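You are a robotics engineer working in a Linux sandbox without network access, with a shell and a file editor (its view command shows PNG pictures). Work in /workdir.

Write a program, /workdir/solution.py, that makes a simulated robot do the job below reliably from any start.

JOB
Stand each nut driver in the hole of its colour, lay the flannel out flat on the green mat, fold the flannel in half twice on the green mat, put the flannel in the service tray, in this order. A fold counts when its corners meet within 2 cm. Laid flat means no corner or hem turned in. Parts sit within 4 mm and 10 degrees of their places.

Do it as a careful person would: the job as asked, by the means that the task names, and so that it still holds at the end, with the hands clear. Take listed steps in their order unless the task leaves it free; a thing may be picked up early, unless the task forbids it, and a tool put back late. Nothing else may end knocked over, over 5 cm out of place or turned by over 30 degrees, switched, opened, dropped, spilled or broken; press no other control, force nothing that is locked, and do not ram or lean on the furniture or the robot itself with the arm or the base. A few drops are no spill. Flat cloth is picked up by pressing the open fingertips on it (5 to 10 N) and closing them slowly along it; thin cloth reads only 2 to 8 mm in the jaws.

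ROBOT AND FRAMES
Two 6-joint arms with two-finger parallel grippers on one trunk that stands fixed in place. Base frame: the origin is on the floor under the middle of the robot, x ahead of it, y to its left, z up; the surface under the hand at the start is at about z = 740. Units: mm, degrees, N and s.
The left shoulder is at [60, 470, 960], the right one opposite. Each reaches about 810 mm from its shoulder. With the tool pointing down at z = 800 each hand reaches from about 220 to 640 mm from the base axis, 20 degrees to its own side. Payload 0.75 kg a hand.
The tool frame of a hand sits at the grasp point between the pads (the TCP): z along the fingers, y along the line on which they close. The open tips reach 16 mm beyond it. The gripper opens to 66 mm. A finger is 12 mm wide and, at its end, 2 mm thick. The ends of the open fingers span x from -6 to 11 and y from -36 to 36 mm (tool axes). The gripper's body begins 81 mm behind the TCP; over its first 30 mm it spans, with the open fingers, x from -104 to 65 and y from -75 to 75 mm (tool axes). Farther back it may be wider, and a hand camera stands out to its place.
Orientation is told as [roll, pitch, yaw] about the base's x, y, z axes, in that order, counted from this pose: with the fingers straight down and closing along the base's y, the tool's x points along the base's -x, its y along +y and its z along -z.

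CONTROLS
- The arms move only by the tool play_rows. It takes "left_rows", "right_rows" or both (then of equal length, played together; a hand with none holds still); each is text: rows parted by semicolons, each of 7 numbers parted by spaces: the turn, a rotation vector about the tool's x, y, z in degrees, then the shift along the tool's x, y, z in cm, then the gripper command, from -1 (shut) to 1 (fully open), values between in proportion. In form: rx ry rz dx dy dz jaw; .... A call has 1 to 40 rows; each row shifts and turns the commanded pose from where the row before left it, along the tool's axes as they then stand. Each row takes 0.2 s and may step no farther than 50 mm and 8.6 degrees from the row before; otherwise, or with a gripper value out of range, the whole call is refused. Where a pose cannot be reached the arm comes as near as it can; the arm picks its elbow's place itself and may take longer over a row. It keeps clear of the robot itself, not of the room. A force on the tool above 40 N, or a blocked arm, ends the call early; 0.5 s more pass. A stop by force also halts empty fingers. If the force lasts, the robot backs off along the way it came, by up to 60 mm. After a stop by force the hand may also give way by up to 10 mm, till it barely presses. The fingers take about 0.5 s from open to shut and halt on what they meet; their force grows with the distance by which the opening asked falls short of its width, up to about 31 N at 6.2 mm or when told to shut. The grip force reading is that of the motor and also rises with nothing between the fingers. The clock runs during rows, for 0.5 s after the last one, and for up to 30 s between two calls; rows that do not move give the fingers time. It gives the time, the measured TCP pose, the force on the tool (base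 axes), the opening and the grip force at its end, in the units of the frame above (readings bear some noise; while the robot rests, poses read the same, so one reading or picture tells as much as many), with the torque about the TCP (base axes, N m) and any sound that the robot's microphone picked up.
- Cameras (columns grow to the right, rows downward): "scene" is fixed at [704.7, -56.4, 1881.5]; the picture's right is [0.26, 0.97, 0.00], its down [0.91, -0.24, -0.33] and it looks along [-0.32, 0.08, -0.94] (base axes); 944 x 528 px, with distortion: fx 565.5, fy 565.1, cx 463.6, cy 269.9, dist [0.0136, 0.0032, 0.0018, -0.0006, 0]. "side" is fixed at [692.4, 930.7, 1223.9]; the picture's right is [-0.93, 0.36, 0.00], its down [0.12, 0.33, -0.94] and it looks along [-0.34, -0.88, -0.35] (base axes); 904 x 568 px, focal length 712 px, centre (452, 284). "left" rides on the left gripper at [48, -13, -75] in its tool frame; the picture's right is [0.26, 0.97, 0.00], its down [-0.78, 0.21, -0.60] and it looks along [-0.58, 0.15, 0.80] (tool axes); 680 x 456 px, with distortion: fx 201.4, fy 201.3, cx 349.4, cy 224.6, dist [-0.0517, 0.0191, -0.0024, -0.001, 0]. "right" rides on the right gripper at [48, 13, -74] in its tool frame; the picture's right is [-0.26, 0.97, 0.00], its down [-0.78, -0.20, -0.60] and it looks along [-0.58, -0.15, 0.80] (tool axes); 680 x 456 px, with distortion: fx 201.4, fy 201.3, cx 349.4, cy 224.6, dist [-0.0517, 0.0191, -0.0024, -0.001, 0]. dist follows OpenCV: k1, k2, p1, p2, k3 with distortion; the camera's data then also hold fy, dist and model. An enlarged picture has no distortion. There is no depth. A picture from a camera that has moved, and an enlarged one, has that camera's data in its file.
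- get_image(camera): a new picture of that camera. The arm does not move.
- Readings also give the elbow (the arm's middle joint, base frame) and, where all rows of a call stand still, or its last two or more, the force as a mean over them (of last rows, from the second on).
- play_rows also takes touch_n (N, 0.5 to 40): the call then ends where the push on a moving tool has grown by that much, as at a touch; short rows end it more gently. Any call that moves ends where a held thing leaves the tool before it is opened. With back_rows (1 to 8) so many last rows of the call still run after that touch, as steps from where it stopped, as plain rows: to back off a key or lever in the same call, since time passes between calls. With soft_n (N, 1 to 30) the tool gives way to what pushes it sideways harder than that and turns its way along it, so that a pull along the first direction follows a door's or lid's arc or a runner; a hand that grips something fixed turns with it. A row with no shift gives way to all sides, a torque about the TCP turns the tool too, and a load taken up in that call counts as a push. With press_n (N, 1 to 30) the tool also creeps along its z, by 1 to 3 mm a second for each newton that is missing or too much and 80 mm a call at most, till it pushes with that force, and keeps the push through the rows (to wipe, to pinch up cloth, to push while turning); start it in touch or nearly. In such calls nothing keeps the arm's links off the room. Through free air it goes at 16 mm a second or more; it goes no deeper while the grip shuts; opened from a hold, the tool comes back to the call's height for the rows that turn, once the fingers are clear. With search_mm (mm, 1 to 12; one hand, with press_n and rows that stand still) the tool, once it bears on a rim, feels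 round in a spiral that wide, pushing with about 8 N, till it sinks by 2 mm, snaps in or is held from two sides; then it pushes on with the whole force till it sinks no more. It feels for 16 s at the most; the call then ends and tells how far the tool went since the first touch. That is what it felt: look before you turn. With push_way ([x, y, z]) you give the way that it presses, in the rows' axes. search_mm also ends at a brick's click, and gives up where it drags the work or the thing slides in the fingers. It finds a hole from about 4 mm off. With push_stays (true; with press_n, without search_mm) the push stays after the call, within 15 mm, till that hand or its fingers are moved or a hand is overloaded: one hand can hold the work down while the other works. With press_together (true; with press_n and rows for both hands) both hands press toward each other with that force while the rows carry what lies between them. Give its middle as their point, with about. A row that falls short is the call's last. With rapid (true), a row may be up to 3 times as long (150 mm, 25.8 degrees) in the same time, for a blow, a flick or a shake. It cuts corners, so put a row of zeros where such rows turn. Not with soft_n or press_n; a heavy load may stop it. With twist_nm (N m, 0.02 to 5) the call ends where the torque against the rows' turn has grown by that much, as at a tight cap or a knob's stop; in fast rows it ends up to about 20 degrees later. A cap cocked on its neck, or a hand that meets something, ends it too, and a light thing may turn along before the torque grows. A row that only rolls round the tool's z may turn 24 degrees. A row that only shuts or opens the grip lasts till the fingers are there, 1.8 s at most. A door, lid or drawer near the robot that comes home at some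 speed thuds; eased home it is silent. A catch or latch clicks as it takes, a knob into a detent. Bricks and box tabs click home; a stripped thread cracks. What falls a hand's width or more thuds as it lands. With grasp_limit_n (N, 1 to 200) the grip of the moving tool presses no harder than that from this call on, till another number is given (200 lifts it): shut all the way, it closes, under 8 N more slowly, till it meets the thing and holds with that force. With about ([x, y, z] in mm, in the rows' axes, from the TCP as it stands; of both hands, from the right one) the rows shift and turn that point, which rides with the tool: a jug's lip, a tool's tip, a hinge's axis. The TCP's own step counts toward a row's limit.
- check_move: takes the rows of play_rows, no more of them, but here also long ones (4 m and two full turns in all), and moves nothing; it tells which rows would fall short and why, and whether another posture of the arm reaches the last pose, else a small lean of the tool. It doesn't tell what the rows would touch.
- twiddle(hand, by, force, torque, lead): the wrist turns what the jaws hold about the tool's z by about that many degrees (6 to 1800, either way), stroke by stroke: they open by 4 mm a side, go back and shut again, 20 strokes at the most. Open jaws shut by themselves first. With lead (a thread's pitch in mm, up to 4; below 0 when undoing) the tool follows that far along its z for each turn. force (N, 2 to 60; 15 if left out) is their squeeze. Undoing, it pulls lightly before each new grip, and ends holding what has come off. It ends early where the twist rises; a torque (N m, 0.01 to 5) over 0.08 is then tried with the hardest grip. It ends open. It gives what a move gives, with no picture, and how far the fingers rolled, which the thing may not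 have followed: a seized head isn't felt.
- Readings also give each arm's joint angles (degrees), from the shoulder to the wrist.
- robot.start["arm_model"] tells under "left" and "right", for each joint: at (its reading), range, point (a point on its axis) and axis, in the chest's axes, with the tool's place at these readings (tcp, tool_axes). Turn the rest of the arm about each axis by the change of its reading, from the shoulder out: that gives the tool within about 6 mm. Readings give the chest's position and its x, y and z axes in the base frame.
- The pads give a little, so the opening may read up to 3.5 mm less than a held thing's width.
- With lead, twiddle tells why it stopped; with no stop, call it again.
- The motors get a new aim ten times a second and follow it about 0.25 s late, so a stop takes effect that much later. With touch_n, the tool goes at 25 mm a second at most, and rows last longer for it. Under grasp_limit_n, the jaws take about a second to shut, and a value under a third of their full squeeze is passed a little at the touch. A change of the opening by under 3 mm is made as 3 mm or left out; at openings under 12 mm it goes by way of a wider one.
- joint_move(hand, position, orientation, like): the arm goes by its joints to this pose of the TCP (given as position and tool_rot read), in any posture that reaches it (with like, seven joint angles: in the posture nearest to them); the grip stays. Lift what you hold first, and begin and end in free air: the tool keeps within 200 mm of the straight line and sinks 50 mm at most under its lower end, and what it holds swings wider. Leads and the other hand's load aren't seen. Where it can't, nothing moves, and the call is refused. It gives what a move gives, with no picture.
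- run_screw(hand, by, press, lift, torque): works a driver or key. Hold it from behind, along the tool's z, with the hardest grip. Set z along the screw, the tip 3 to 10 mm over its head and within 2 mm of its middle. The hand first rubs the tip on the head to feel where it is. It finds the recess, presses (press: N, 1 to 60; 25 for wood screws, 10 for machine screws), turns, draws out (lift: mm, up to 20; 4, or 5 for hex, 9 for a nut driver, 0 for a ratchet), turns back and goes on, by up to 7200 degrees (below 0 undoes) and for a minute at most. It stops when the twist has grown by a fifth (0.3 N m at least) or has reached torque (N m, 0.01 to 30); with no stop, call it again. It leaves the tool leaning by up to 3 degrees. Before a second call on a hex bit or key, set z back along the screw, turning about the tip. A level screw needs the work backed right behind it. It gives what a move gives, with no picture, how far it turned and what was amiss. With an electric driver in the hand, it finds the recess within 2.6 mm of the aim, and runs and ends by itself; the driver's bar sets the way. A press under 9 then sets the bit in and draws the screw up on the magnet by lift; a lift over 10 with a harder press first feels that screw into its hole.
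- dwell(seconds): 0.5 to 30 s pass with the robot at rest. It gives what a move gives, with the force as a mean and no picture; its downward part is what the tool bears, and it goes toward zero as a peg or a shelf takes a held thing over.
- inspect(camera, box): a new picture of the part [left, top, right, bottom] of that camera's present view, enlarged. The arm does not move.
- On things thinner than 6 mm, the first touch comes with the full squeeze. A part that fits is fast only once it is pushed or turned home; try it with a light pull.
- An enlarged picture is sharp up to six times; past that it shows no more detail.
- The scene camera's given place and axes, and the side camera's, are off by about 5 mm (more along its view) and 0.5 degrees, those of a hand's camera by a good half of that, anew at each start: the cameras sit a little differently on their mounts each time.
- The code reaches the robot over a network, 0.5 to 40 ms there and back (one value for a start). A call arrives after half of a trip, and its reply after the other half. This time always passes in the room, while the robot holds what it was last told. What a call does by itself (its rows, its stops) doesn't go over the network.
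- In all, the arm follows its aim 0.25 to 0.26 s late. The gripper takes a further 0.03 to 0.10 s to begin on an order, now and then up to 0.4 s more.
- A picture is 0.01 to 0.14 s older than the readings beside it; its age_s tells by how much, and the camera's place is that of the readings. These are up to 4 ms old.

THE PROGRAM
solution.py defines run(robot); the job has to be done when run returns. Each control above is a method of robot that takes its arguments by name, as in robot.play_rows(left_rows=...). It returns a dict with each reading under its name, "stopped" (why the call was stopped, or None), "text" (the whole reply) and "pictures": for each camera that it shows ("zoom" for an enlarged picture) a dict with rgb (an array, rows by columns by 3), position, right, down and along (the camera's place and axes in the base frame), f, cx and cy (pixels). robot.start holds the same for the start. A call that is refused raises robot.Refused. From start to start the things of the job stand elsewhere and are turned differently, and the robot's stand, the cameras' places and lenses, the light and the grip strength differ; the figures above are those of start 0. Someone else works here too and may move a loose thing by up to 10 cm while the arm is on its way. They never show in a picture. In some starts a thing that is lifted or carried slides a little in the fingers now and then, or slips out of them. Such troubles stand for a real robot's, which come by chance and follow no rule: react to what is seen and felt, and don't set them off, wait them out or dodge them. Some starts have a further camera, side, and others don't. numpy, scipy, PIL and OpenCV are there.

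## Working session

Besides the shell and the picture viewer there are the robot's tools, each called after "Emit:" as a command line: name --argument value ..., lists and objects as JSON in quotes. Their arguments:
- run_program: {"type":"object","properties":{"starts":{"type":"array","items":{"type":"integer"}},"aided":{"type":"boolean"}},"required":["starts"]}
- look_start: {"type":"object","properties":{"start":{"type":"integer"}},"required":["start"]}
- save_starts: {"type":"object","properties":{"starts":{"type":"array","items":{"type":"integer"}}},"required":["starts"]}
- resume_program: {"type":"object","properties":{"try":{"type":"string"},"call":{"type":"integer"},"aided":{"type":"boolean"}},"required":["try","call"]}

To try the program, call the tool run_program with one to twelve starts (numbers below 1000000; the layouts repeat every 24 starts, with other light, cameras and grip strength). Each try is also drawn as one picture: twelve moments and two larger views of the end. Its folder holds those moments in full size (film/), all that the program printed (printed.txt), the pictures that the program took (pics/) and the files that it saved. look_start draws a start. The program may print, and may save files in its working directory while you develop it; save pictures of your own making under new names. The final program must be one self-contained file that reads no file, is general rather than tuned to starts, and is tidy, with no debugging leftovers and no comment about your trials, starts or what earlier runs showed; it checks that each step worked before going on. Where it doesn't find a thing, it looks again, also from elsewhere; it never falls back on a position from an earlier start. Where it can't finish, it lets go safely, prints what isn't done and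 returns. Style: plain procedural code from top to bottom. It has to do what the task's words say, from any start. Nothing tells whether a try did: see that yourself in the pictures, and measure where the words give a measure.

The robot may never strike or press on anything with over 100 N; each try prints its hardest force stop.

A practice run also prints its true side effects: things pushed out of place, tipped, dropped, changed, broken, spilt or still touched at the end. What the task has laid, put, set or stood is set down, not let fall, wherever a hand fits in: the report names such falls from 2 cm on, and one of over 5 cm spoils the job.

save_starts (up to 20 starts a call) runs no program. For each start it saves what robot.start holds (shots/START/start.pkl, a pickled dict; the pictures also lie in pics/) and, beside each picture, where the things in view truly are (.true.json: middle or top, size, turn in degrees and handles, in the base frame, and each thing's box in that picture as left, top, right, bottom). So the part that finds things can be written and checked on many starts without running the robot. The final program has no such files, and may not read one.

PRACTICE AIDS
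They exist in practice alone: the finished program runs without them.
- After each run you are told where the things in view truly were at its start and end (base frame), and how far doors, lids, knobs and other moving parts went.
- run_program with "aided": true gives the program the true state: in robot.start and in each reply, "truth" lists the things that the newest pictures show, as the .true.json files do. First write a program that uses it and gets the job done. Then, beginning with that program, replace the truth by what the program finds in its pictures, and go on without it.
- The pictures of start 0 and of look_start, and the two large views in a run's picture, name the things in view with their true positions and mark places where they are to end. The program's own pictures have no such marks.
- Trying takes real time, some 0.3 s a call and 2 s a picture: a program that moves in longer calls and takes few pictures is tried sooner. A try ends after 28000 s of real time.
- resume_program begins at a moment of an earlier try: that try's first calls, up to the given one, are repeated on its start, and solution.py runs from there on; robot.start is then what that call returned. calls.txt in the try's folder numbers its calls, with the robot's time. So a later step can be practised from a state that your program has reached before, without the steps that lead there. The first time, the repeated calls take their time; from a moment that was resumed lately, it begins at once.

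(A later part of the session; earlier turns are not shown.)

```bash
cd /workdir; wc -l src/*.py; cat src/l_folding.py
```

```text
   196 src/a_geometry.py
   115 src/b_cameras.py
   239 src/c_landmarks.py
   301 src/d_motion.py
    64 src/e_survey.py
   248 src/f_drivers.py
   196 src/g_standing.py
   205 src/h_cloth_sight.py
    66 src/i_hanging_sight.py
   342 src/j_cloth_moves.py
   294 src/k_spreading.py
   299 src/l_folding.py
   131 src/m_stowing.py
    86 src/y_dev.py
    26 src/z_run.py
  2808 total
# ---------------------------------------------------------------- the first fold, with both hands

STRIP_DEPTH = 166.0  # of the flannel folded once


def take_near_edge(cloth):
    """Take the edge that faces the robot by both its ends, the hands facing each other; returns how far from the corners."""
    for _ in range(6):
        near_left, near_right, far_right, far_left = four_corners(cloth)
        way = heading(far_left + far_right - near_left - near_right)
        for inset, skew in itertools.product((24.0, 18.0, 12.0), (0, 6, 12)):
            step = inset * unit(near_right - near_left)
            plans = [plan_sweep("left", near_left + step, way + skew, way + skew - 90),
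                     plan_sweep("right", near_right - step, way, way + 90)]
            if all(plans):
                return sweep(plans, cloth) and inset
        cloth = slide_flat(cloth, from_frame(S.mat, [max(-194, 250 - S.mat[0]), 226]) - near_left)
    raise Mishap("the near edge of the flannel is out of reach")


def far_edge(way):
    """The left and the right corner of the edge that lies farthest along a heading, and the distance between them."""
    cloth = cloth_on_table()
    describe(cloth)  # DEV
    if cloth is None:
        raise Mishap("the flannel is not to be seen")
    corners = np.array([outermost(cloth, way + side) for side in (45, -45)])
    return corners, length(corners[1] - corners[0])


def draw_near(inset):
    """Raise the held edge over the near side of the mat till the far edge is in reach; returns that edge."""
    held = np.array([aimed_at(hand)[0][:2] for hand in HANDS])
    wanted, side = near_limit() + STRIP_DEPTH - 8, min(to_frame(S.mat, held[0])[1], 185.0)
    reached = lambda tilt: low_pose("left", [from_frame(S.mat, [wanted - FLAP + 9, side])], S.mat[2] - 90,
                                    S.mat[2] + 180, tilt, TABLE_Z + 20)
    while side < 220 - inset and not reached(5):
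        side += 4
    while wanted > -74 and not reached(-10):
        wanted -= 4
    ends = from_frame(S.mat, [max(-205, 205 - S.mat[0]), side] - np.array([[0, 0], [0, length(held[1] - held[0])]]))
    height = STRIP_DEPTH - 26
    lead_edge(dict(zip(HANDS, (held + ends) / 2)), S.mat[2], 0.6 * height, 0)
    for _ in range(4):
        lead_edge(dict(zip(HANDS, ends)), S.mat[2], height, 0)
        corners, size = far_edge(S.mat[2])
        if abs(size - LONG_SIDE) > 22:
            raise Mishap("the far edge of the flannel is not to be seen")
        beyond = to_frame(S.mat, corners)[:, 0].min() - wanted
        log("beyond", beyond, height)  # DEV
        if beyond < 10:
            break
        height += beyond
    return corners, size


def lay_over(inset):
    """Lead the held edge over to the far one, let go, and stroke its corners out."""
    span, (corners, size) = span_of(aimed_at) + 6, draw_near(inset)

    def lead(short, height, tilt):
        way = heading(corners[1] - corners[0]) + 90
        ends = corners.mean(0) + np.array([[-span], [span]]) / 2 * direction(way - 90) - (FLAP + short) * direction(way)
        lead_edge(dict(zip(HANDS, ends)), way, height, tilt)
        return way

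    seen, seen_size = far_edge(lead(135, 143, 0))
    log("far edge", seen - corners, size, seen_size)  # DEV
    if abs(seen_size - size) < 6:
        corners = seen
    for station in ((90, 110, 0), (42, 66, 10), (10, 30, 20)):
        lead(*station)
    settle(HANDS, 2.5)
    way = lead(0, 19, 20)
    gaps("lowered", way, 1)  # DEV
    leave_edge()
    gaps("released", way, 1)  # DEV
    for corner, side in zip(corners[::-1], (90, -90)):
        comb(corner + 24 * direction(way + side) - 75 * direction(way), way, 2, 5.5)
    gaps("combed", way, 1)  # DEV


def depths_of(cloth, way):
    """Near both ends of the edge that lies farthest along a heading, how far it is back to the fold."""
    lanes, steps = np.linspace(0.08, 0.92, 22), np.arange(-30.0, 270.0)
    left, right = (outermost(cloth, way + side) for side in (45, -45))
    starts, back = left + lanes[:, None] * (right - left), -direction(way)
    depths = np.sum(value_at(cloth, cloth.mask, starts[:, None] + steps[:, None] * back), 1)
    eye = camera_at("scene")["position"]
    depths -= 5 * np.abs((eye[:2] - starts) @ back - depths) / (eye[2] - TABLE_Z)
    log("DEPTHS", depths.round().astype(int))  # DEV
    return np.polyval(np.polyfit(lanes, depths, 1), [0.08, 0.92])


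def check_fold(cloth, way, size, depth):
    """The outline has this size, and the stripes their places, only where the corners meet."""
    corners = np.array([outermost(cloth, way + side) for side in DIAGONALS])
    sides, depths = sides_of(corners), depths_of(cloth, way)
    log("FOLDED?", sides, depths, sides_of(oblong(cloth))[:2], "share %.3f" % cloth.share)  # DEV
    stray = stray_stripes(cloth, way + 90 * (size > depth), 16)
    if stray or np.abs(depths - depth).max() > 10 or np.abs(sides - [size, depth] * 2).max() > 13:
        raise Mishap("the corners of a fold do not meet")


def turned_back(strip):
    """Where a stroke has to begin to get behind a part of the top layer's hem that lies turned back, or None."""
    ahead, (right, left) = direction(squareness(strip)), oblong(strip)[2:]
    for share in (0.5, 0.06, 0.94):
        spot = right + share * (left - right)
        depths = (spot - creases(strip, spot - 20 * ahead)) @ ahead
        if len(depths):
            log("TURNED BACK", share, np.percentile(depths, [5, 30, 50, 95]))  # DEV
            return spot - np.clip(2 * np.percentile(depths, 30) + 18, 68, 104) * ahead
    return None


def fold_once(inset):
    """Lay the held near edge on the far one, and smooth the hem and the fold; returns how the flannel then lies."""
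    lay_over(inset)
    strip = slide_on_to_mat(look_at_cloth(), STRIP_DEPTH)
    for tilt in (4.0, 4.0, 2.0, 2.0):
        start = turned_back(strip)
        if start is None:
            break
        comb(start, squareness(strip), 2, tilt)
        strip = look_at_cloth()
        gaps("stroked", squareness(strip), 1)  # DEV
    way = squareness(strip)
    for side in (45, -45):
        pat_corner(strip, way + side, 2)
    pat(oblong(strip)[1] + 10 * direction(way) + np.outer([196, 165, 130, 100, 75, 50, 28, 10], direction(way + 90)), 2)
    strip = look_at_cloth()
    gaps("patted", way, 1); save_state("fold1")  # DEV
    check_fold(strip, squareness(strip), LONG_SIDE, STRIP_DEPTH)
    if turned_back(strip) is not None:
        raise Mishap("a hem is turned in at the first fold")
    return strip


# ---------------------------------------------------------------- the second fold, with the right hand
# Taken up from the mat, layers slide on each other. They are held fast only where they jut out, so that
# a finger gets under them: over the table's right edge, and over the tray's wall.

PACKET_LENGTH = 196.0  # of the flannel folded twice
TABLE_EDGE = -253.0  # in the mat's y
OVERHANGS = {2: 23.0, 4: 31.0}  # by the number of layers; with more, the end hangs straight down
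GRIP_LANE, BITE = 86.0, 41.0  # how far from the first fold the end of the strip is held, and how far from its hem
# The way of the held end: the share of the distance, the height, and by how much the fingertips trail.
FOLD_COURSE = ((0.01, 14, -30), (0.05, 26, 15), (0.13, 34, 50), (0.35, 42, 35), (0.7, 46, 5), (0.88, 46, -5))


def slide_to_edge(cloth, lane, overhang):
    """Slide the folded flannel till its right end juts out over the table's edge.

    That end droops, so its place is reckoned from the other one. Returns how the flannel lies, and both ends of a lane along it.
    """
    size = min(sides_of(oblong(cloth))[0], LONG_SIDE)
    for _ in range(5):
        way = squareness(cloth) - 90
        left = oblong(cloth)[0] + lane * direction(way + 90)
        right = left + size * direction(way)
        x, y = to_frame(S.mat, right)
        log("EDGE", size, x, y, wrap(way + 90 - S.mat[2]))  # DEV
        if abs(y - TABLE_EDGE + overhang) < 4 and -15 < x - lane - near_limit() < 45:
            return cloth, left, right
        shift = from_frame(S.mat, [near_limit() + lane + np.clip(x - lane - near_limit(), 0, 20), TABLE_EDGE - overhang]) - right
        along = np.arange(85, size - 60, 10)[::1 if shift @ direction(way) > 0 else -1, None]
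        slide(cloth, right + (STRIP_DEPTH / 2 - lane) * direction(way + 90) - along * direction(way), shift, wrap(S.mat[2] - 90 - way))
        cloth = look_at_cloth()
    raise Mishap("the flannel could not be slid to the table's edge")


def take_jutting_end(hand, cloth, spot, way, heights, tilt):
    """Bring a fingertip up to a spot under an end that juts out along a heading, and shut the other finger on it."""
    toe = lambda opening: TIP + [0, -np.sign(axes[2, 1]) * opening / 2, 0]
    before = spot + 55 * direction(way)
    for less in (0, 4, 8, 12):
        axes = tipped(tool_axes(S.mat[2] + wrap(way + 90 - S.mat[2], 180)), way + 180, tilt - less)
        options = [q for q in postures(hand, above_mat(before, heights[0]), axes, toe(FULLY_OPEN), 1) if q[4] > 0]
        if options:
            break
    else:
        return False
    travel(hand, options[0], FULLY_OPEN, TABLE_Z + 130)
    settle([hand], 2.0, toe(FULLY_OPEN))
    if not lies_as_before(cloth):
        return False
    move(hand, above_mat(spot, heights[0]), axes, toe(FULLY_OPEN), step=10)
    move(hand, above_mat(spot, heights[1]), axes, toe(FULLY_OPEN), step=7)
    tipsnap([hand], 60)  # DEV
    openings, path = np.r_[np.linspace(FULLY_OPEN, 16, 7), 0, 0, 0], [S.goal[hand]]
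    for opening in openings:
        path.append(solve_near(hand, above_mat(spot, heights[1] + 6 - opening / 11), axes, path[-1], toe(opening)))
    follow({hand: path[1:]}, openings)
    log("HELD fold", width(hand), S.last[hand + "_grasp_force"]); tipsnap([hand], 60)  # DEV
    if holds_cloth(hand):
        return True
    set_opening([hand], FULLY_OPEN)
    move(hand, above_mat(before, heights[1] - 10), axes, toe(FULLY_OPEN), step=12)
    return False


def take_at_edge(cloth, lane, layers):
    """With the right hand, take the right end of the folded flannel at the table's edge.

    Returns the left end of the lane in which it is held.
    """
    for _ in range(4):
        cloth, left, right = slide_to_edge(cloth, lane, OVERHANGS[layers])
        way, bite = heading(right - left), TABLE_EDGE - 5 - to_frame(S.mat, right)[1]
        save_state("edge%d" % S.count)  # DEV
        if take_jutting_end("right", cloth, right - bite * direction(way), way, (-34, 0), 62):
            return left
        cloth = look_at_cloth()
        cloth = slide_flat(cloth, 70 * direction(S.mat[2] + 90)) if to_frame(S.mat, cloth.outline)[:, 1].min() < TABLE_EDGE else cloth
    raise Mishap("the end of the folded flannel could not be taken")


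def fold_marks(tip, way):
    """How far ahead of the fingertips lie the fold, the upper half's second stripe and the lower half's hem; nan if hidden."""
    cloth, steps, ahead = cloth_on_table(), np.arange(-240.0, 150.0), direction(way)
    if cloth is None:
        return np.full(3, np.nan)
    lanes = tip + np.arange(-70, 71, 3)[:, None, None] * across(ahead) + steps[:, None] * ahead
    seen, bare, red = (value_at(cloth, layer, lanes) > 0.5 for layer in (cloth.coloured, cloth.ground, cloth.stripes))
    marks = []
    for sign in (1, -1):
        first = np.argmax(seen[:, ::sign], 1)
        clear = [i > 8 and row[i - 8:i - 3].all() for row, i in zip(bare[:, ::sign], first)]
        marks.append(np.median(steps[::sign][first[clear]]) if sum(clear) > 3 else np.nan)
    eye = camera_at("scene")["position"]
    stripe = steps[np.nonzero(red)[1]] + 14 * (eye[:2] - tip) @ ahead / (eye[2] - TABLE_Z)
    stripe = stripe[(stripe > -88) & (stripe < -32)]
    log("MARKS", np.array([marks[0], np.median(stripe) if len(stripe) else np.nan, marks[1]]), len(stripe))  # DEV
    return np.array([marks[0], np.median(stripe) if len(stripe) > 24 else np.nan, marks[1]])


def turn_over(left):
    """Lead the held end over the strip till its stripes show that the hems will meet, and lower it.

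    Returns the heading of that move, and the length of the lower half.
    """
    start = aimed_at("right")[0][:2]
    way, run = heading(left - start), length(left - start) - BITE
    for share, height, tilt in FOLD_COURSE:
        tip = start + share * run * direction(way)
        lead_edge({"right": tip}, way, height, tilt, 0, 66.0 * share)
    marks = np.array([np.nan, BITE - HEM - STRIPE_PITCH + 2, length(left - tip)])
    for _ in range(3):
        seen = fold_marks(tip, way)
        marks = np.where(np.isnan(seen), marks, seen)
        lack = marks[2] - marks[1] - HEM - STRIPE_PITCH - 7
        log("LACK %.1f" % lack)  # DEV
        if lack < 4 or length(tip - start) + lack > run + 30:
            break
        tip, marks[2] = tip + lack * direction(way), marks[2] - lack
        lead_edge({"right": tip}, way, 46, -10, 0, 66.0)
    tip = tip + np.clip(lack + 9, 0, 12) * direction(way)
    lead_edge({"right": tip}, way, 22, -15, 0, 66.0)
    settle(["right"], 2.0)
    fold, _, hem = fold_marks(tip, way)
    gaps("lowered", way); zsnap(square_round(tip, 130, TABLE_Z + 10))  # DEV
    return way, np.nan_to_num(hem - fold, nan=PACKET_LENGTH)


def fold_again(strip):
    """Turn the right end of the strip over and lay it on the left one."""
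    way, lower_half = turn_over(take_at_edge(strip, GRIP_LANE, 2))
    openings = np.arange(10.0, 61.0, 10.0)
    shifts = openings[:, None] * at_height(1.1 * direction(way), 0.13)
    follow({"right": [line("right", S.goal["right"], aimed_at("right")[0] + shift)[-1] for shift in shifts]}, openings)
    draw_off({"right": 50 * UP}, 12)
    packet = look_at_cloth()
    gaps("released", way); topsnap(packet.middle, 130)  # DEV
    if stray_stripes(packet, squareness(packet) + 90, 21):
        raise Mishap("a corner is turned back at the second fold")
    comb(oblong(packet)[3] - 76 * direction(way - 40), way - 40, 4, 5.0)
    gaps("combed", way)  # DEV
    pat_corner(packet, way - 45, 4)
    packet = look_at_cloth()
    gaps("patted", way); topsnap(packet.middle, 130); zsnap(square_round(packet.middle, 110, TABLE_Z)); save_state("fold2")  # DEV
    log("LOWER HALF", lower_half)  # DEV
    check_fold(packet, squareness(packet) + 90, STRIP_DEPTH, lower_half + 7)


def fold_flannel(folded=False):
    """Lay the flannel flat and fold it twice; where a fold goes wrong, begin afresh."""
    for _ in range(12):
        cloth = spread_flannel(folded)
        save_state("flat")  # DEV
        try:
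            inset = take_near_edge(cloth)
            folded = bool(inset)
            if inset:
                return fold_again(fold_once(inset))
        except Mishap as mishap:
            tell_of(mishap)
            put_down()
    raise Trouble("the folds did not meet")
```

```bash
cd /workdir; cat src/y_dev.py; cat src/z_*.py; grep -n PATIENCE src/*.py
```

```text
#DEVFILE
np.set_printoptions(precision=1, suppress=True, linewidth=250)
T0 = time.time(); S.debug = None; S.size = 0; S.cap = 2700
def log(*a):
    with open("log.txt", "a") as f: print(*a, file=f)
def report(hands, n, options, stopped):
    r = S.last
    log("[%4.0f %6.1f] n%d" % (time.time() - T0, r["t"], n), {k: v for k, v in options.items() if k != "push_way"} or "",
        *["| %s %s e%s q%s F%s w%.1f g%.0f" % (h[0], now_at(h)[0], now_at(h)[0] - aimed_at(h)[0], S.reading[h].round().astype(int), np.round(r[h + "_ft_force"]).astype(int), width(h), r[h + "_grasp_force"]) for h in hands], stopped or "")
    if stopped or "press_n" in options and any(length(now_at(h)[0] - aimed_at(h)[0]) > 22 for h in hands): log("      TEXT", " ".join(l for l in r["text"].split("\n") if not l.startswith(("left_", "right_", "chest", "t:")))[:500])
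def save_state(name):
    pickle.dump({k: v for k, v in vars(S).items() if k not in ("robot",)}, open(name + ".pkl", "wb"))
    log("STATE", name, "t", S.last["t"])
def load_state(robot, path):
    vars(S).update(pickle.load(open(path, "rb"))); S.robot = robot; S.cap = 2700; S.misses = getattr(S, 'misses', {h: 0 for h in HANDS})
def keep(name, obj): pickle.dump(obj, open(name + ".pkl", "wb"))
def show(name, rgb): cv2.imwrite(name + ".jpg", np.clip(rgb, 0, 255).astype(np.uint8)[..., ::-1])


def record(name, camera):
    S.count = getattr(S, "count", 0) + 1
    c = dict(camera); c["rgb"] = cv2.imencode(".jpg", camera["rgb"][..., ::-1], [cv2.IMWRITE_JPEG_QUALITY, 96])[1]
    keep("c%03d_%s" % (S.count, name), dict(camera=c, truth=getattr(S, "truth", None), tray=S.tray, mat=getattr(S, "mat", None), holes=S.holes,
         tool={h: now_at(h, TCP) for h in HANDS}, held=getattr(S, "held", None), t=S.last["t"]))
    log("   pic c%03d_%s" % (S.count, name))




def describe(cloth):
    t = [o for o in (S.truth or []) if o["name"] == "flannel" and "own_corners" in o]
    if t: log("TRUTH", np.array(t[0]["own_corners"]).astype(int).tolist(), {k: v for k, v in t[0].items() if k in ("lies_open", "top_z", "foot_top_z", "folds")})
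    if cloth is None: return log("no cloth")
    log("cloth share %.2f" % cloth.share, [(*c.place.round().astype(int).tolist(), int(c.angle), round(float(c.likeness), 2)) for c in cloth.corners])
    im = cloth.view.copy(); cell = lambda p: tuple(int(round(v)) for v in ((np.asarray(p)[:2] - cloth.origin) / CLOTH_CELL)[::-1])
    for p in cloth.outline[::2]: cv2.circle(im, cell(p), 0, (255, 0, 255), -1)
    for c in cloth.corners:
        cv2.circle(im, cell(c.place), 4, (255, 255, 255), 1)
        if c.likeness > 0.3: cv2.line(im, cell(c.place), cell(c.place + 40 * c.likeness * direction(c.long)), (0, 255, 255), 2)
    for k, p in enumerate(t[0]["own_corners"] if t else []): cv2.putText(im, str(k), tuple(np.add(cell(p), (-4, 4)).tolist()), 0, 0.45, (0, 0, 255), 2)
    show("v%03d" % S.count, im)
def snap(name="side"):
    try: r = S.robot.get_image(camera=name)
    except Exception as e: name = "scene"; r = S.robot.get_image(camera=name)
    show("s%03d_%.0f_%s" % (S.count, S.last["t"], name), r["pictures"][name]["rgb"])
    t = [o for o in (r.get("truth") or []) if o["name"] == "flannel" and "own_corners" in o]
    if t and 0: log("HANG", (max(now_at(h)[0][2] for h in HANDS if S.opening[h] == 0) - np.array(t[0]["own_corners"])[:, 2]).astype(int) if min(S.opening.values()) == 0 else "")
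def true_corners():
    return np.array([o for o in S.truth if o["name"] == "flannel" and "own_corners" in o][0]["own_corners"], float)
def take_over(robot, path):
    load_state(robot, path); note(robot.start); S.goal = dict(S.reading)
    for h in HANDS:
        S.command[h] = read_pose(robot.start, h); S.opening[h] = 0.0 if width(h) < 12 else FULLY_OPEN; S.adrift[h] = True; S.lead[h] = np.zeros(6); anchor(h)
def variant(first):
    import os
    k = max(int(n[:3]) for n in os.listdir('/workdir/runs') if n[:3].isdigit()); log("VARIANT", os.getcwd(), k, k - first)
    return k - first
def tell(tag):
    take_close_up("scene", mat_corners(70)); c = true_corners(); d = c[:, None] - c
    log("TRUTH", tag, c.astype(int).tolist(), "3d %.0f xy %.0f" % (length(d).max(), length(d[..., :2]).max()), [o["top_z"] for o in S.truth if o["name"] == "flannel"])
def zsnap(points):
    if 'side' not in S.robot.start['pictures'] and not getattr(S, 'side', False): return
    r = S.robot.get_image(camera="side")["pictures"]["side"]; p = project(r, points); c = p.mean(0); h = np.abs(p - c).max()
    z = S.robot.inspect(camera="side", box=[int(c[0] - h), int(c[1] - h * .6), int(c[0] + h), int(c[1] + h * .6)])
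    show("h%03d_%.0f" % (S.count, S.last["t"]), z["pictures"]["zoom"]["rgb"])
def truth_now():
    S.truth = S.robot.get_image(camera="scene")["truth"]; return true_corners()
def tipsnap(hands=HANDS, half=45):
    for hand in hands:
        p, a = now_at(hand); cam = take_close_up(hand, p + np.array([[0, -half, -half], [0, half, -half], [0, half, half * .6], [0, -half, half * .6]]) @ a.T); show("h%03d_%s" % (S.count, hand), cam["rgb"])
    c = truth_now(); log("TIPS", *[(c[np.argmin(length(c - now_at(h)[0] + [0, 0, -3]))] - now_at(h)[0]).astype(int) for h in hands], [width(h) for h in hands])
def topsnap(centre, half=115, z=748):
    cam = take_close_up("scene", square_round(centre, half, z)); show("h%03d_top" % S.count, top_view(cam, centre[:2], half, z, 0.4)[0]); log("TOP", S.count, centre, true_corners().astype(int).tolist())
def pairs(tag):
    c = true_corners(); d = c[:, None] - c; o = np.argsort(length(d[0])); p = [(0, o[1]), tuple(o[2:])]
    log("PAIRS", tag, *["3d %.0f xy %.0f" % (length(c[a] - c[b]), length((c[a] - c[b])[:2])) for a, b in p])
def gaps(tag, way, fold=None):
    """true corner offsets against the lowest corner, along `way` (toward the hems) and to the left of it"""
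    c = truth_now(); a = direction(way); d = c[:, None] - c; rel = lambda p, q: np.r_[(p - q)[:2] @ a, (p - q)[:2] @ across(a), (p - q)[2]].round().astype(int).tolist()
    if fold:
        o = np.argsort(c[:, :2] @ across(a))[::-1]; ps = [sorted(p, key=lambda k: c[k, 2]) for p in (o[:2], o[2:])]
        log("GAPS1", tag, *[rel(c[t], c[b]) for b, t in ps], "3d %.0f" % max(length(c[t] - c[b]) for b, t in ps))
    else:
        b = np.argmin(c[:, 2]); log("GAPS2", tag, *[rel(c[(b + k) % 4], c[b]) for k in (1, 2, 3)], "3d %.0f xy %.0f" % (length(d).max(), length(d[..., :2]).max()))
def corner_snaps(cloth, way):
    for side in (45, -45): topsnap(outermost(cloth, way + side) - 25 * direction(way + side), 60)
# ---------------------------------------------------------------- the job

def clear_away():
    """Put down what is still held, and take the hands out of the way."""
    if min(S.opening.values()) == 0:
        put_down()
    park(HANDS, square_round(np.array([480.0, 0.0]), 300, TABLE_Z))


def run(robot):
    begin(robot)
    steps = [("finding the mat and the holes", survey), ("standing the nut drivers", stand_drivers),
             ("laying the flannel flat and folding it", fold_flannel), ("putting the flannel in the tray", stow_flannel)]
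    try:
        while steps:
            steps[0][1]()
            save_state("after%d" % (4 - len(steps)))  # DEV
            steps.pop(0)
        print("Done.")
    except (Trouble, robot.Refused) as trouble:
        print("Not done: %s (%s)." % ("; ".join(name for name, _ in steps), trouble))
        import traceback; log(traceback.format_exc())  # DEV
        try:
            clear_away()
        except (Trouble, robot.Refused) as trouble:
            print("The hands could not be taken out of the way (%s)." % trouble)
src/a_geometry.py:38:PATIENCE = 2600.0  # seconds on the robot's clock after which the program gives up
src/h_cloth_sight.py:193:    if S.last["t"] > PATIENCE:
```

```bash
cd /workdir; cat src/m_stowing.py; cat src/h_cloth_sight.py
```

```text
# ---------------------------------------------------------------- putting the flannel in the tray

WALL = TRAY_INSIDE[0][1]  # the inside of the wall next to the mat, in the tray's y
TRAY_LANE = -160.0  # in the tray's x: where the hand keeps clear of the nut drivers


def by_the_tray():
    return from_frame(S.mat, [0, 200])


def last_fold(packet, expected):
    """The middle of the last fold, which lies opposite the striped hems, and the heading from those hems to it."""
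    corners = oblong(packet)
    middles = (corners + np.roll(corners, -1, 0)) / 2
    ways, scores = unit(np.roll(middles, 2, 0) - middles), []
    for middle, way in zip(middles, ways):
        band = middle + np.arange(-60, 61, 4)[:, None, None] * across(way) + np.arange(12, 45, 2)[:, None] * way
        scores.append(value_at(packet, packet.stripes, band).max(1).mean() + 0.3 * way @ direction(expected))
    side = np.argmax(scores)
    log("striped", np.array(scores) * 10, "depth", length(middles[side - 2] - middles[side]))  # DEV
    return middles[side - 2], heading(ways[side])


def toward_tray(yaw):
    """The place farthest toward the tray at which the right hand can leave the flannel.

    Unless that is well over the wall, the fingers must not be flat, or the end that they hold falls back.
    """
    for beyond, lane in itertools.product(range(50, -90, -3), TRAY_LANE + np.array([5, 0, -5, 10, 15])):
        end = above_mat(from_frame(S.tray, [lane, WALL + beyond]), np.interp(beyond, [20, 50], [62, 50]))
        q = reaching("right", end, yaw - bearing("right", end))
        if q is not None and (beyond > 16 or q[4] > 28) and headroom("right", q + [1, 0, 0, 0, 0, 0], ground=TABLE_Z - 20) > 0:
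            return end
    raise Trouble("the tray is out of reach")


def draw_on_to_wall():
    """With the right hand, draw the flannel round by the fold that it holds, and leave that on the tray's wall."""
    start, end = to_frame(S.mat, aimed_at("right")[0]), toward_tray(S.mat[2] + 180)
    move("right", above_mat(from_frame(S.mat, start + [0, 25]), 55), tool_axes(S.mat[2]), step=10)
    for x, y, turn in ((50, 25, 30), (100, 55, 65), (125, 115, 105), (115, 200, 150), (85, 300, 180)):
        glide([{"right": above_mat(from_frame(S.mat, start + [x, y]), 55)}], {"right": S.mat[2] + turn}, 18)
    log("wall end", to_frame(S.tray, end), end[2] - TABLE_Z)  # DEV
    lane, y = np.minimum(to_frame(S.tray, end), [0, WALL])
    glide([{"right": above_mat(from_frame(S.tray, [lane, y - back]), 58)} for back in (140, 40)] + [{"right": end}], step=18)
    settle(["right"], 4.0)
    gaps("wall", S.mat[2] - 90); zsnap(square_round(end, 130, TABLE_Z + 10))  # DEV
    leave_edge(["right"])


def draw_into_tray(packet, fold, way):
    """With the left hand, take the fold from the tray's wall, and draw the flannel on to the floor."""
    spot = fold - min(32, to_frame(S.tray, fold)[1] - WALL - 8) * direction(way)
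    if take_jutting_end("left", packet, spot, way, (16, 38), 58):
        for y, height, tilt in ((-70, 52, 45), (30, 50, 35), (65, 28, 30)):
            lead_edge({"left": from_frame(S.tray, [TRAY_LANE, y])}, S.tray[2] + 90, height, tilt)
            gaps("drag", way + 180); zsnap(square_round(aimed_at("left")[0], 150, TABLE_Z + 10))  # DEV
        leave_edge(["left"])


def slide_into_tray(packet, fold, way):
    """With the left hand, press on the fold that lies on the tray's floor, and slide the rest of the flannel in."""
    spot, end = fold - 24 * direction(way), from_frame(S.tray, [TRAY_LANE + 10, WALL + 232])
    plan = low_pose("left", [spot, end], way + 180, ground=TRAY_FLOOR_Z)
    log("slide in", to_frame(S.tray, spot), plan and plan.lean)  # DEV
    if plan is None:
        raise Mishap("the flannel on the tray's wall is out of reach")
    press_along(plan, packet, end - spot, wrap(S.tray[2] + 90 - way), 14.0)


def bring_into_tray():
    """Draw the folded flannel into the tray by its last fold, and check that it is still folded."""
    middle, way = S.mat[:2], S.mat[2] - 90
    for _ in range(9):
        packet = look_at_cloth(middle=middle)
        fold, way = last_fold(packet, way)
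        inside, turn = to_frame(S.tray, fold)[1] - WALL, wrap(S.mat[2] - 90 - way)
        log("PACKET", sides_of(oblong(packet))[:2], "fold at", to_frame(S.mat, fold), "way %.0f inside %.0f" % (way, inside)); save_state("packet%d" % S.count); gaps("look", way + 180)  # DEV
        if within(S.tray, TRAY_INSIDE, packet.outline, 3).all():
            topsnap(packet.middle, 130); zsnap(square_round(packet.middle, 130, TABLE_Z))  # DEV
            return check_fold(packet, way + 180, STRIP_DEPTH, PACKET_LENGTH)
        if not 0.185 < packet.share < 0.31:
            raise Mishap("the flannel has come out of its folds")
        try:
            if inside > 46:
                slide_into_tray(packet, fold, way)
            elif inside > 14:
                draw_into_tray(packet, fold, way)
            elif inside > -35 and abs(turn) > 140:
                shift = 55 - max(inside, 0)
                slide(packet, [fold - (inside + shift + 42) * direction(way)], shift * direction(S.tray[2] + 90))
            elif abs(turn) > 20:
                turn = np.clip(turn, -120, 120)
                slide(packet, [packet.middle], from_frame(S.mat, [near_limit() + 120, -60]) - packet.middle, turn)
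                way += turn
            else:
                take_at_edge(packet, STRIP_DEPTH / 2, 4)
                middle, way = by_the_tray(), way + 180
                draw_on_to_wall()
        except Mishap as mishap:
            tell_of(mishap)
            leave_edge()
    raise Mishap("the folded flannel could not be brought into the tray")


def fetch_back():
    """With the left hand, put the flannel back on the mat if it lies in the tray."""
    for _ in range(5):
        cloth = look_at_cloth(middle=by_the_tray())
        spots = cloth.origin + CLOTH_CELL * np.argwhere(cloth.depth > 26)
        spots = spots[within(S.tray, TRAY_INSIDE, spots, -36)]
        if not len(spots):
            return
        spot = spots[np.argmin(length(spots - cloth.middle))]
        plan = low_pose("left", [spot], bearing("left", spot), ground=TRAY_FLOOR_Z)
        if plan and pinch(plan, cloth, 45.0):
            glide([{"left": above_mat(from_frame(S.tray, [TRAY_LANE, WALL]), 300)}])
        put_down()


def stow_flannel():
    """Put the folded flannel in the tray; where that spoils its folds, fold it afresh."""
    for attempt in range(4):
        if attempt:
            fetch_back()
            fold_flannel(True)
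        try:
            return bring_into_tray()
        except Mishap as mishap:
            tell_of(mishap)
    raise Trouble("the flannel did not keep its folds")
# ---------------------------------------------------------------- seeing the flannel

LONG_SIDE, SHORT_SIDE, HEM, STRIPE_PITCH, CLOTH_CELL = 392.0, 335.0, 17.0, 90.0, 1.5
DIAGONALS = (135, 225, 315, 45)  # toward the near left, near right, far right and far left corner


def cloth_in(camera, centre, half, z):
    """The flannel in a top view: its mask, its outline and where its red stripes are, or None."""
    view, places, valid = top_view(camera, centre, half, z, CLOTH_CELL)
    warmth = (view[..., 0] - view[..., 2]) / (view.sum(-1) + 20)
    on_mat = within(S.mat, (-MAT_HALF, MAT_HALF), places, -4)
    in_tray = within(S.tray, TRAY_OUTSIDE, places, 12)
    yellow = (view[..., 1] - view[..., 2]) / (view.sum(-1) + 20)
    sure = valid & (warmth > 0.18) & (yellow > 0.15)
    if sure.sum() < 500:
        return None
    usual, usual_yellow = np.median(warmth[sure]), np.median(yellow[sure])
    stripes = (warmth > 0.9 * usual) & (tint(view)[..., 0] > np.median(tint(view)[sure, 0]) + 0.28)
    coloured = np.where(in_tray, (yellow > usual_yellow * np.maximum(0.52, 0.84 * warmth / usual)) & (warmth > 0.42 * usual),
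                        (yellow > 0.68 * usual_yellow) & (warmth > 0.7 * usual) | stripes)
    coloured = np.where(on_mat, warmth > 0.45 * usual, coloured) & valid
    coloured = cv2.morphologyEx(coloured.astype(np.uint8), cv2.MORPH_OPEN, np.ones((3, 3), np.uint8))
    mask = coloured | in_tray & cv2.morphologyEx(coloured, cv2.MORPH_CLOSE, np.ones((1, 13), np.uint8))
    mask = cv2.morphologyEx(mask, cv2.MORPH_CLOSE, cv2.getStructuringElement(cv2.MORPH_ELLIPSE, (7, 7)))
    contour = max(cv2.findContours(mask, cv2.RETR_EXTERNAL, cv2.CHAIN_APPROX_NONE)[0], key=cv2.contourArea, default=None)
    if contour is None or cv2.contourArea(contour) * CLOTH_CELL ** 2 < 6000:
        return None
    mask = cv2.drawContours(np.zeros_like(mask), [contour], 0, 1, -1)
    outline = ndimage.gaussian_filter1d(places[contour[:, 0, 1], contour[:, 0, 0]], 1.0, 0, mode="wrap")
    ground = (mask == 0) & ((view[..., 1] > 1.12 * view[..., 0]) | (warmth > 0.06) & ~on_mat)
    cloth = SimpleNamespace(centre=centre, origin=places[0, 0], outline=evenly(outline, 2.0), mask=mask.astype(np.float32),
                            ground=ground.astype(np.float32), coloured=coloured.astype(np.float32),
                            view=view,  # DEV
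                            depth=cv2.distanceTransform(mask, cv2.DIST_L2, 5) * CLOTH_CELL - CLOTH_CELL / 2,
                            stripes=(stripes & (mask | coloured & on_mat)).astype(np.float32),
                            share=mask.sum() * CLOTH_CELL ** 2 / (LONG_SIDE * SHORT_SIDE), middle=places[mask > 0].mean(0))
    cloth.corners = sharp_corners(cloth)
    return cloth


def value_at(cloth, layer, places):
    places = np.asarray(places, float)
    cells = ((places[..., :2] - cloth.origin) / CLOTH_CELL)[..., ::-1]
    return sample(layer, cells.reshape(-1, 1, 2)).reshape(places.shape[:-1])


def evenly(outline, step):
    """A closed outline with its points evenly spaced, going anticlockwise."""
    closed = np.vstack([outline, outline[:1]])
    if np.sum(closed[:-1, 0] * closed[1:, 1] - closed[1:, 0] * closed[:-1, 1]) < 0:
        closed = closed[::-1]
    run = np.r_[0, np.cumsum(length(np.diff(closed, axis=0)))]
    return np.stack([np.interp(np.arange(0, run[-1], step), run, closed[:, i]) for i in (0, 1)], -1)


def sharp_corners(cloth):
    """The points of the outline that jut out, each matched with the looks of a true corner."""
    outline = cloth.outline
    ahead, behind = (unit(np.roll(outline, shift, 0) - outline) for shift in (-12, 12))
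    angles = np.degrees(np.arctan2(ahead[:, 0] * behind[:, 1] - ahead[:, 1] * behind[:, 0], np.sum(ahead * behind, 1))) % 360
    peaks = np.flatnonzero((angles == ndimage.minimum_filter1d(angles, 17, mode="wrap")) & (angles < 145))
    return [match_corner(cloth, outline[i], heading(ahead[i]) + angles[i] / 2, angles[i]) for i in peaks]


def match_corner(cloth, place, inward, angle):
    """Fit two square edges, with a stripe beside the short one; `long` is the long one's heading."""
    steps = np.arange(4.0, 35.0, 5.0)
    row = lambda offset: np.stack([np.full(len(steps), offset), steps], -1)
    inside, outside = (np.vstack([row(offset), row(offset)[:, ::-1]]) for offset in (3.0, -3.0))
    places = place + np.stack(np.mgrid[-6:7:1.5, -6:7:1.5], -1).reshape(-1, 1, 2)
    best = SimpleNamespace(place=place, inward=inward, angle=angle, long=inward, likeness=0.0)
    for turn in np.arange(-20, 21, 4):
        for side in (-1, 1):
            axes = np.array([direction(inward + turn + 45 * side), direction(inward + turn - 45 * side)])
            seen = lambda layer, points: value_at(cloth, layer, places + points @ axes).mean(1)
            stripe = np.max([seen(cloth.stripes, row(offset)) for offset in HEM + np.array([-3, 0, 3])], 0)
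            likeness = (seen(cloth.mask, inside) * (1 - seen(cloth.mask, outside))) ** 2 * (0.3 + 0.7 * stripe)
            if likeness.max() > max(best.likeness, 0.2):
                fitted = places[likeness > likeness.max() - 0.02, 0].mean(0)
                best = SimpleNamespace(place=fitted, inward=inward + turn, angle=angle, long=inward + turn + 45 * side,
                                       likeness=likeness.max())
    return best


def near_grips(cloth):
    """For each hand, the outermost spot where the side that faces the robot runs straight across the stripes."""
    slopes = np.gradient(ndimage.gaussian_filter(cloth.stripes, 1.5))
    along = S.mat[2] - 90 + wrap(np.angle(np.sum((slopes[0] + 1j * slopes[1]) ** 2), True) / 2 - S.mat[2] + 90, 180)
    chords = np.roll(cloth.outline, -7, 0) - cloth.outline
    before, after = np.roll(unit(chords), 7, 0), unit(chords)
    local = to_frame(np.array([0, 0, along]), cloth.outline)
    allowed = np.full(len(local), 24.0)
    for corner in cloth.corners:
        if corner.likeness > 0.6 and abs(wrap(corner.long - along, 180)) < 40:
            allowed[length(cloth.outline - corner.place) < 24] = 42.0
    straight = np.minimum(before @ direction(along), after @ direction(along)) > np.cos(np.radians(allowed))
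    if abs(wrap(along - S.mat[2] + 90)) > 40 or straight.sum() < 80:
        return {}
    spots = np.flatnonzero(straight & (np.abs(local[:, 1] - np.median(local[straight, 1])) < 20 + allowed))
    grips = {}
    for hand, sign, inset in zip(HANDS, (-1, 1), (4, 7)):
        i = (spots[np.argmax(sign * local[spots, 0])] - sign * inset) % len(local)
        inner = cloth.outline[(i - 18 * sign) % len(local)]
        beyond = np.max(sign * (local[local[:, 1] < local[i, 1] + 70, 0] - local[i, 0]))
        grips[hand] = SimpleNamespace(place=cloth.outline[i], index=i, beyond=beyond,
                                      inward=wrap(heading(sign * (cloth.outline[i] - inner)) + 90))
    return grips


def side_is_straight(cloth, grips):
    """Whether the flannel lies broad, and its outline runs fairly straight from one grip to the other."""
    left, right = grips["left"], grips["right"]
    arc = np.roll(cloth.outline, -left.index, 0)[:(right.index - left.index) % len(cloth.outline) + 1]
    chord = right.place - left.place
    return cloth.share > 0.42 and length(chord) > 235 and np.abs((arc - left.place) @ across(unit(chord))).max() < 28


def sides_of(corners):
    return length(np.roll(corners, -1, 0) - corners)


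def outermost(cloth, way):
    """The corner of the outline that lies farthest along a heading."""
    place = cloth.outline[np.argmax(cloth.outline @ direction(way))]
    seen = min(cloth.corners, key=lambda corner: length(corner.place - place), default=None)
    return seen.place if seen and seen.likeness > 0.6 and length(seen.place - place) < 6 else place


def squareness(cloth):
    """The heading nearest to the mat's along which the sides of an oblong outline run."""
    sides = np.roll(cloth.outline, -10, 0) - cloth.outline
    return S.mat[2] + np.angle(np.sum(np.exp(4j * (np.arctan2(sides[:, 1], sides[:, 0]) - np.radians(S.mat[2])))), True) / 4


def four_corners(cloth):
    """The corners of an outline, anticlockwise from the one nearest the mat's near left."""
    return np.array([outermost(cloth, squareness(cloth) + way) for way in DIAGONALS])


def oblong(cloth):
    """The same corners, but of the oblong that fits the sides best."""
    frame = np.array([0, 0, squareness(cloth)])
    local = to_frame(frame, cloth.outline)
    runs = unit(np.roll(local, -5, 0) - np.roll(local, 5, 0)) @ direction(np.array([270, 0, 90, 180]))
    near, right, far, left = (np.median(local[run > 0.9 * run.max(), i % 2]) for i, run in enumerate(runs.T))
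    return from_frame(frame, [[near, left], [near, right], [far, right], [far, left]])


def stray_stripes(cloth, way, tolerance):
    """Whether a piece of a stripe lies off its place, with the striped hem farthest along a heading."""
    places = cloth.origin + CLOTH_CELL * np.argwhere(cloth.stripes * cloth.depth > 4)
    from_hem = np.max(oblong(cloth) @ direction(way)) - places @ direction(way)
    log("STRAY", [int(np.sum(np.abs(wrap(from_hem - HEM, STRIPE_PITCH)) > t)) for t in (12, 14, 16, 18, 21)])  # DEV
    return np.sum(np.abs(wrap(from_hem - HEM, STRIPE_PITCH)) > tolerance) > 20


def creases(cloth, centre):
    """Where a close look round a place shows edges well inside the outline."""
    view, places, _ = top_view(take_close_up("scene", square_round(centre, 60, TABLE_Z)), centre, 50, TABLE_Z + 3, 0.6)
    depth, redness = value_at(cloth, cloth.depth, places), tint(view)[..., 0]
    plain = (depth > 3) & ~ndimage.binary_dilation(redness > np.median(redness[depth > 3]) + 0.2, iterations=5)
    slope = ndimage.gaussian_gradient_magnitude(np.log(view[..., 0] + view[..., 1] + 20), 1.3)
    edges = ndimage.label(plain & (slope > max(0.009, 4.5 * np.median(slope[plain]))))[0]
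    deep = places[(edges > 0) & (np.bincount(edges.ravel())[edges] > 22) & (depth > 16)]
    log("CREASED", len(deep))  # DEV
    return deep if len(deep) > 70 else deep[:0]


def unevenness(cloth):
    """Below 1 where the flannel lies with a long edge toward the robot, and no corner or hem turned in."""
    corners = four_corners(cloth)
    lack = np.tile([LONG_SIDE, SHORT_SIDE], 2) - sides_of(corners)
    dent = max(cv2.pointPolygonTest(corners.astype(np.float32), tuple(point), True) for point in cloth.outline)
    likeness = [max((each.likeness for each in cloth.corners if length(each.place - corner) < 10), default=0) for corner in corners]
    log("flat?", lack, "dent %.1f" % dent, np.array(likeness) * 10, "share %.3f" % cloth.share, to_frame(S.mat, corners).astype(int).tolist())  # DEV
    return max(lack.max() / 16, dent / 14, (1 - cloth.share) / 0.025, (1 - min(likeness)) / 0.55)


def cloth_on_table(middle=None):
    """The flannel as seen from above, in a field round the mat or round another middle."""
    middle = S.mat[:2] if middle is None else middle
    return cloth_in(take_close_up("scene", mat_corners(90) + at_height(middle - S.mat[:2], 0)), middle, MAT_HALF + 130, TABLE_Z + 3)


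def look_at_cloth(hands=HANDS, middle=None):
    """Move these hands out of the way and look at the flannel from above."""
    park(hands, mat_corners(10) if middle is None else np.vstack([mat_corners(10), tray_corners()]))
    cloth = cloth_on_table(middle)
    describe(cloth)  # DEV
    if time.time() - T0 > S.cap: raise Trouble('time')  # DEV
    if cloth is None:
        raise Trouble("the flannel is not to be seen")
    if S.last["t"] > PATIENCE:
        raise Trouble("too many attempts have failed")
    return cloth


def lies_as_before(cloth):
    """Whether no part of the flannel has come on to ground that was bare."""
    now = cloth_on_table(cloth.centre)
    bare = ndimage.binary_erosion(cloth.ground, iterations=5)
    if now is not None and np.sum(now.mask[bare]) * CLOTH_CELL ** 2 >= 1500: log("MOVED", np.sum(now.mask[bare]) * CLOTH_CELL ** 2)  # DEV
    return now is not None and np.sum(now.mask[bare]) * CLOTH_CELL ** 2 < 1500
```

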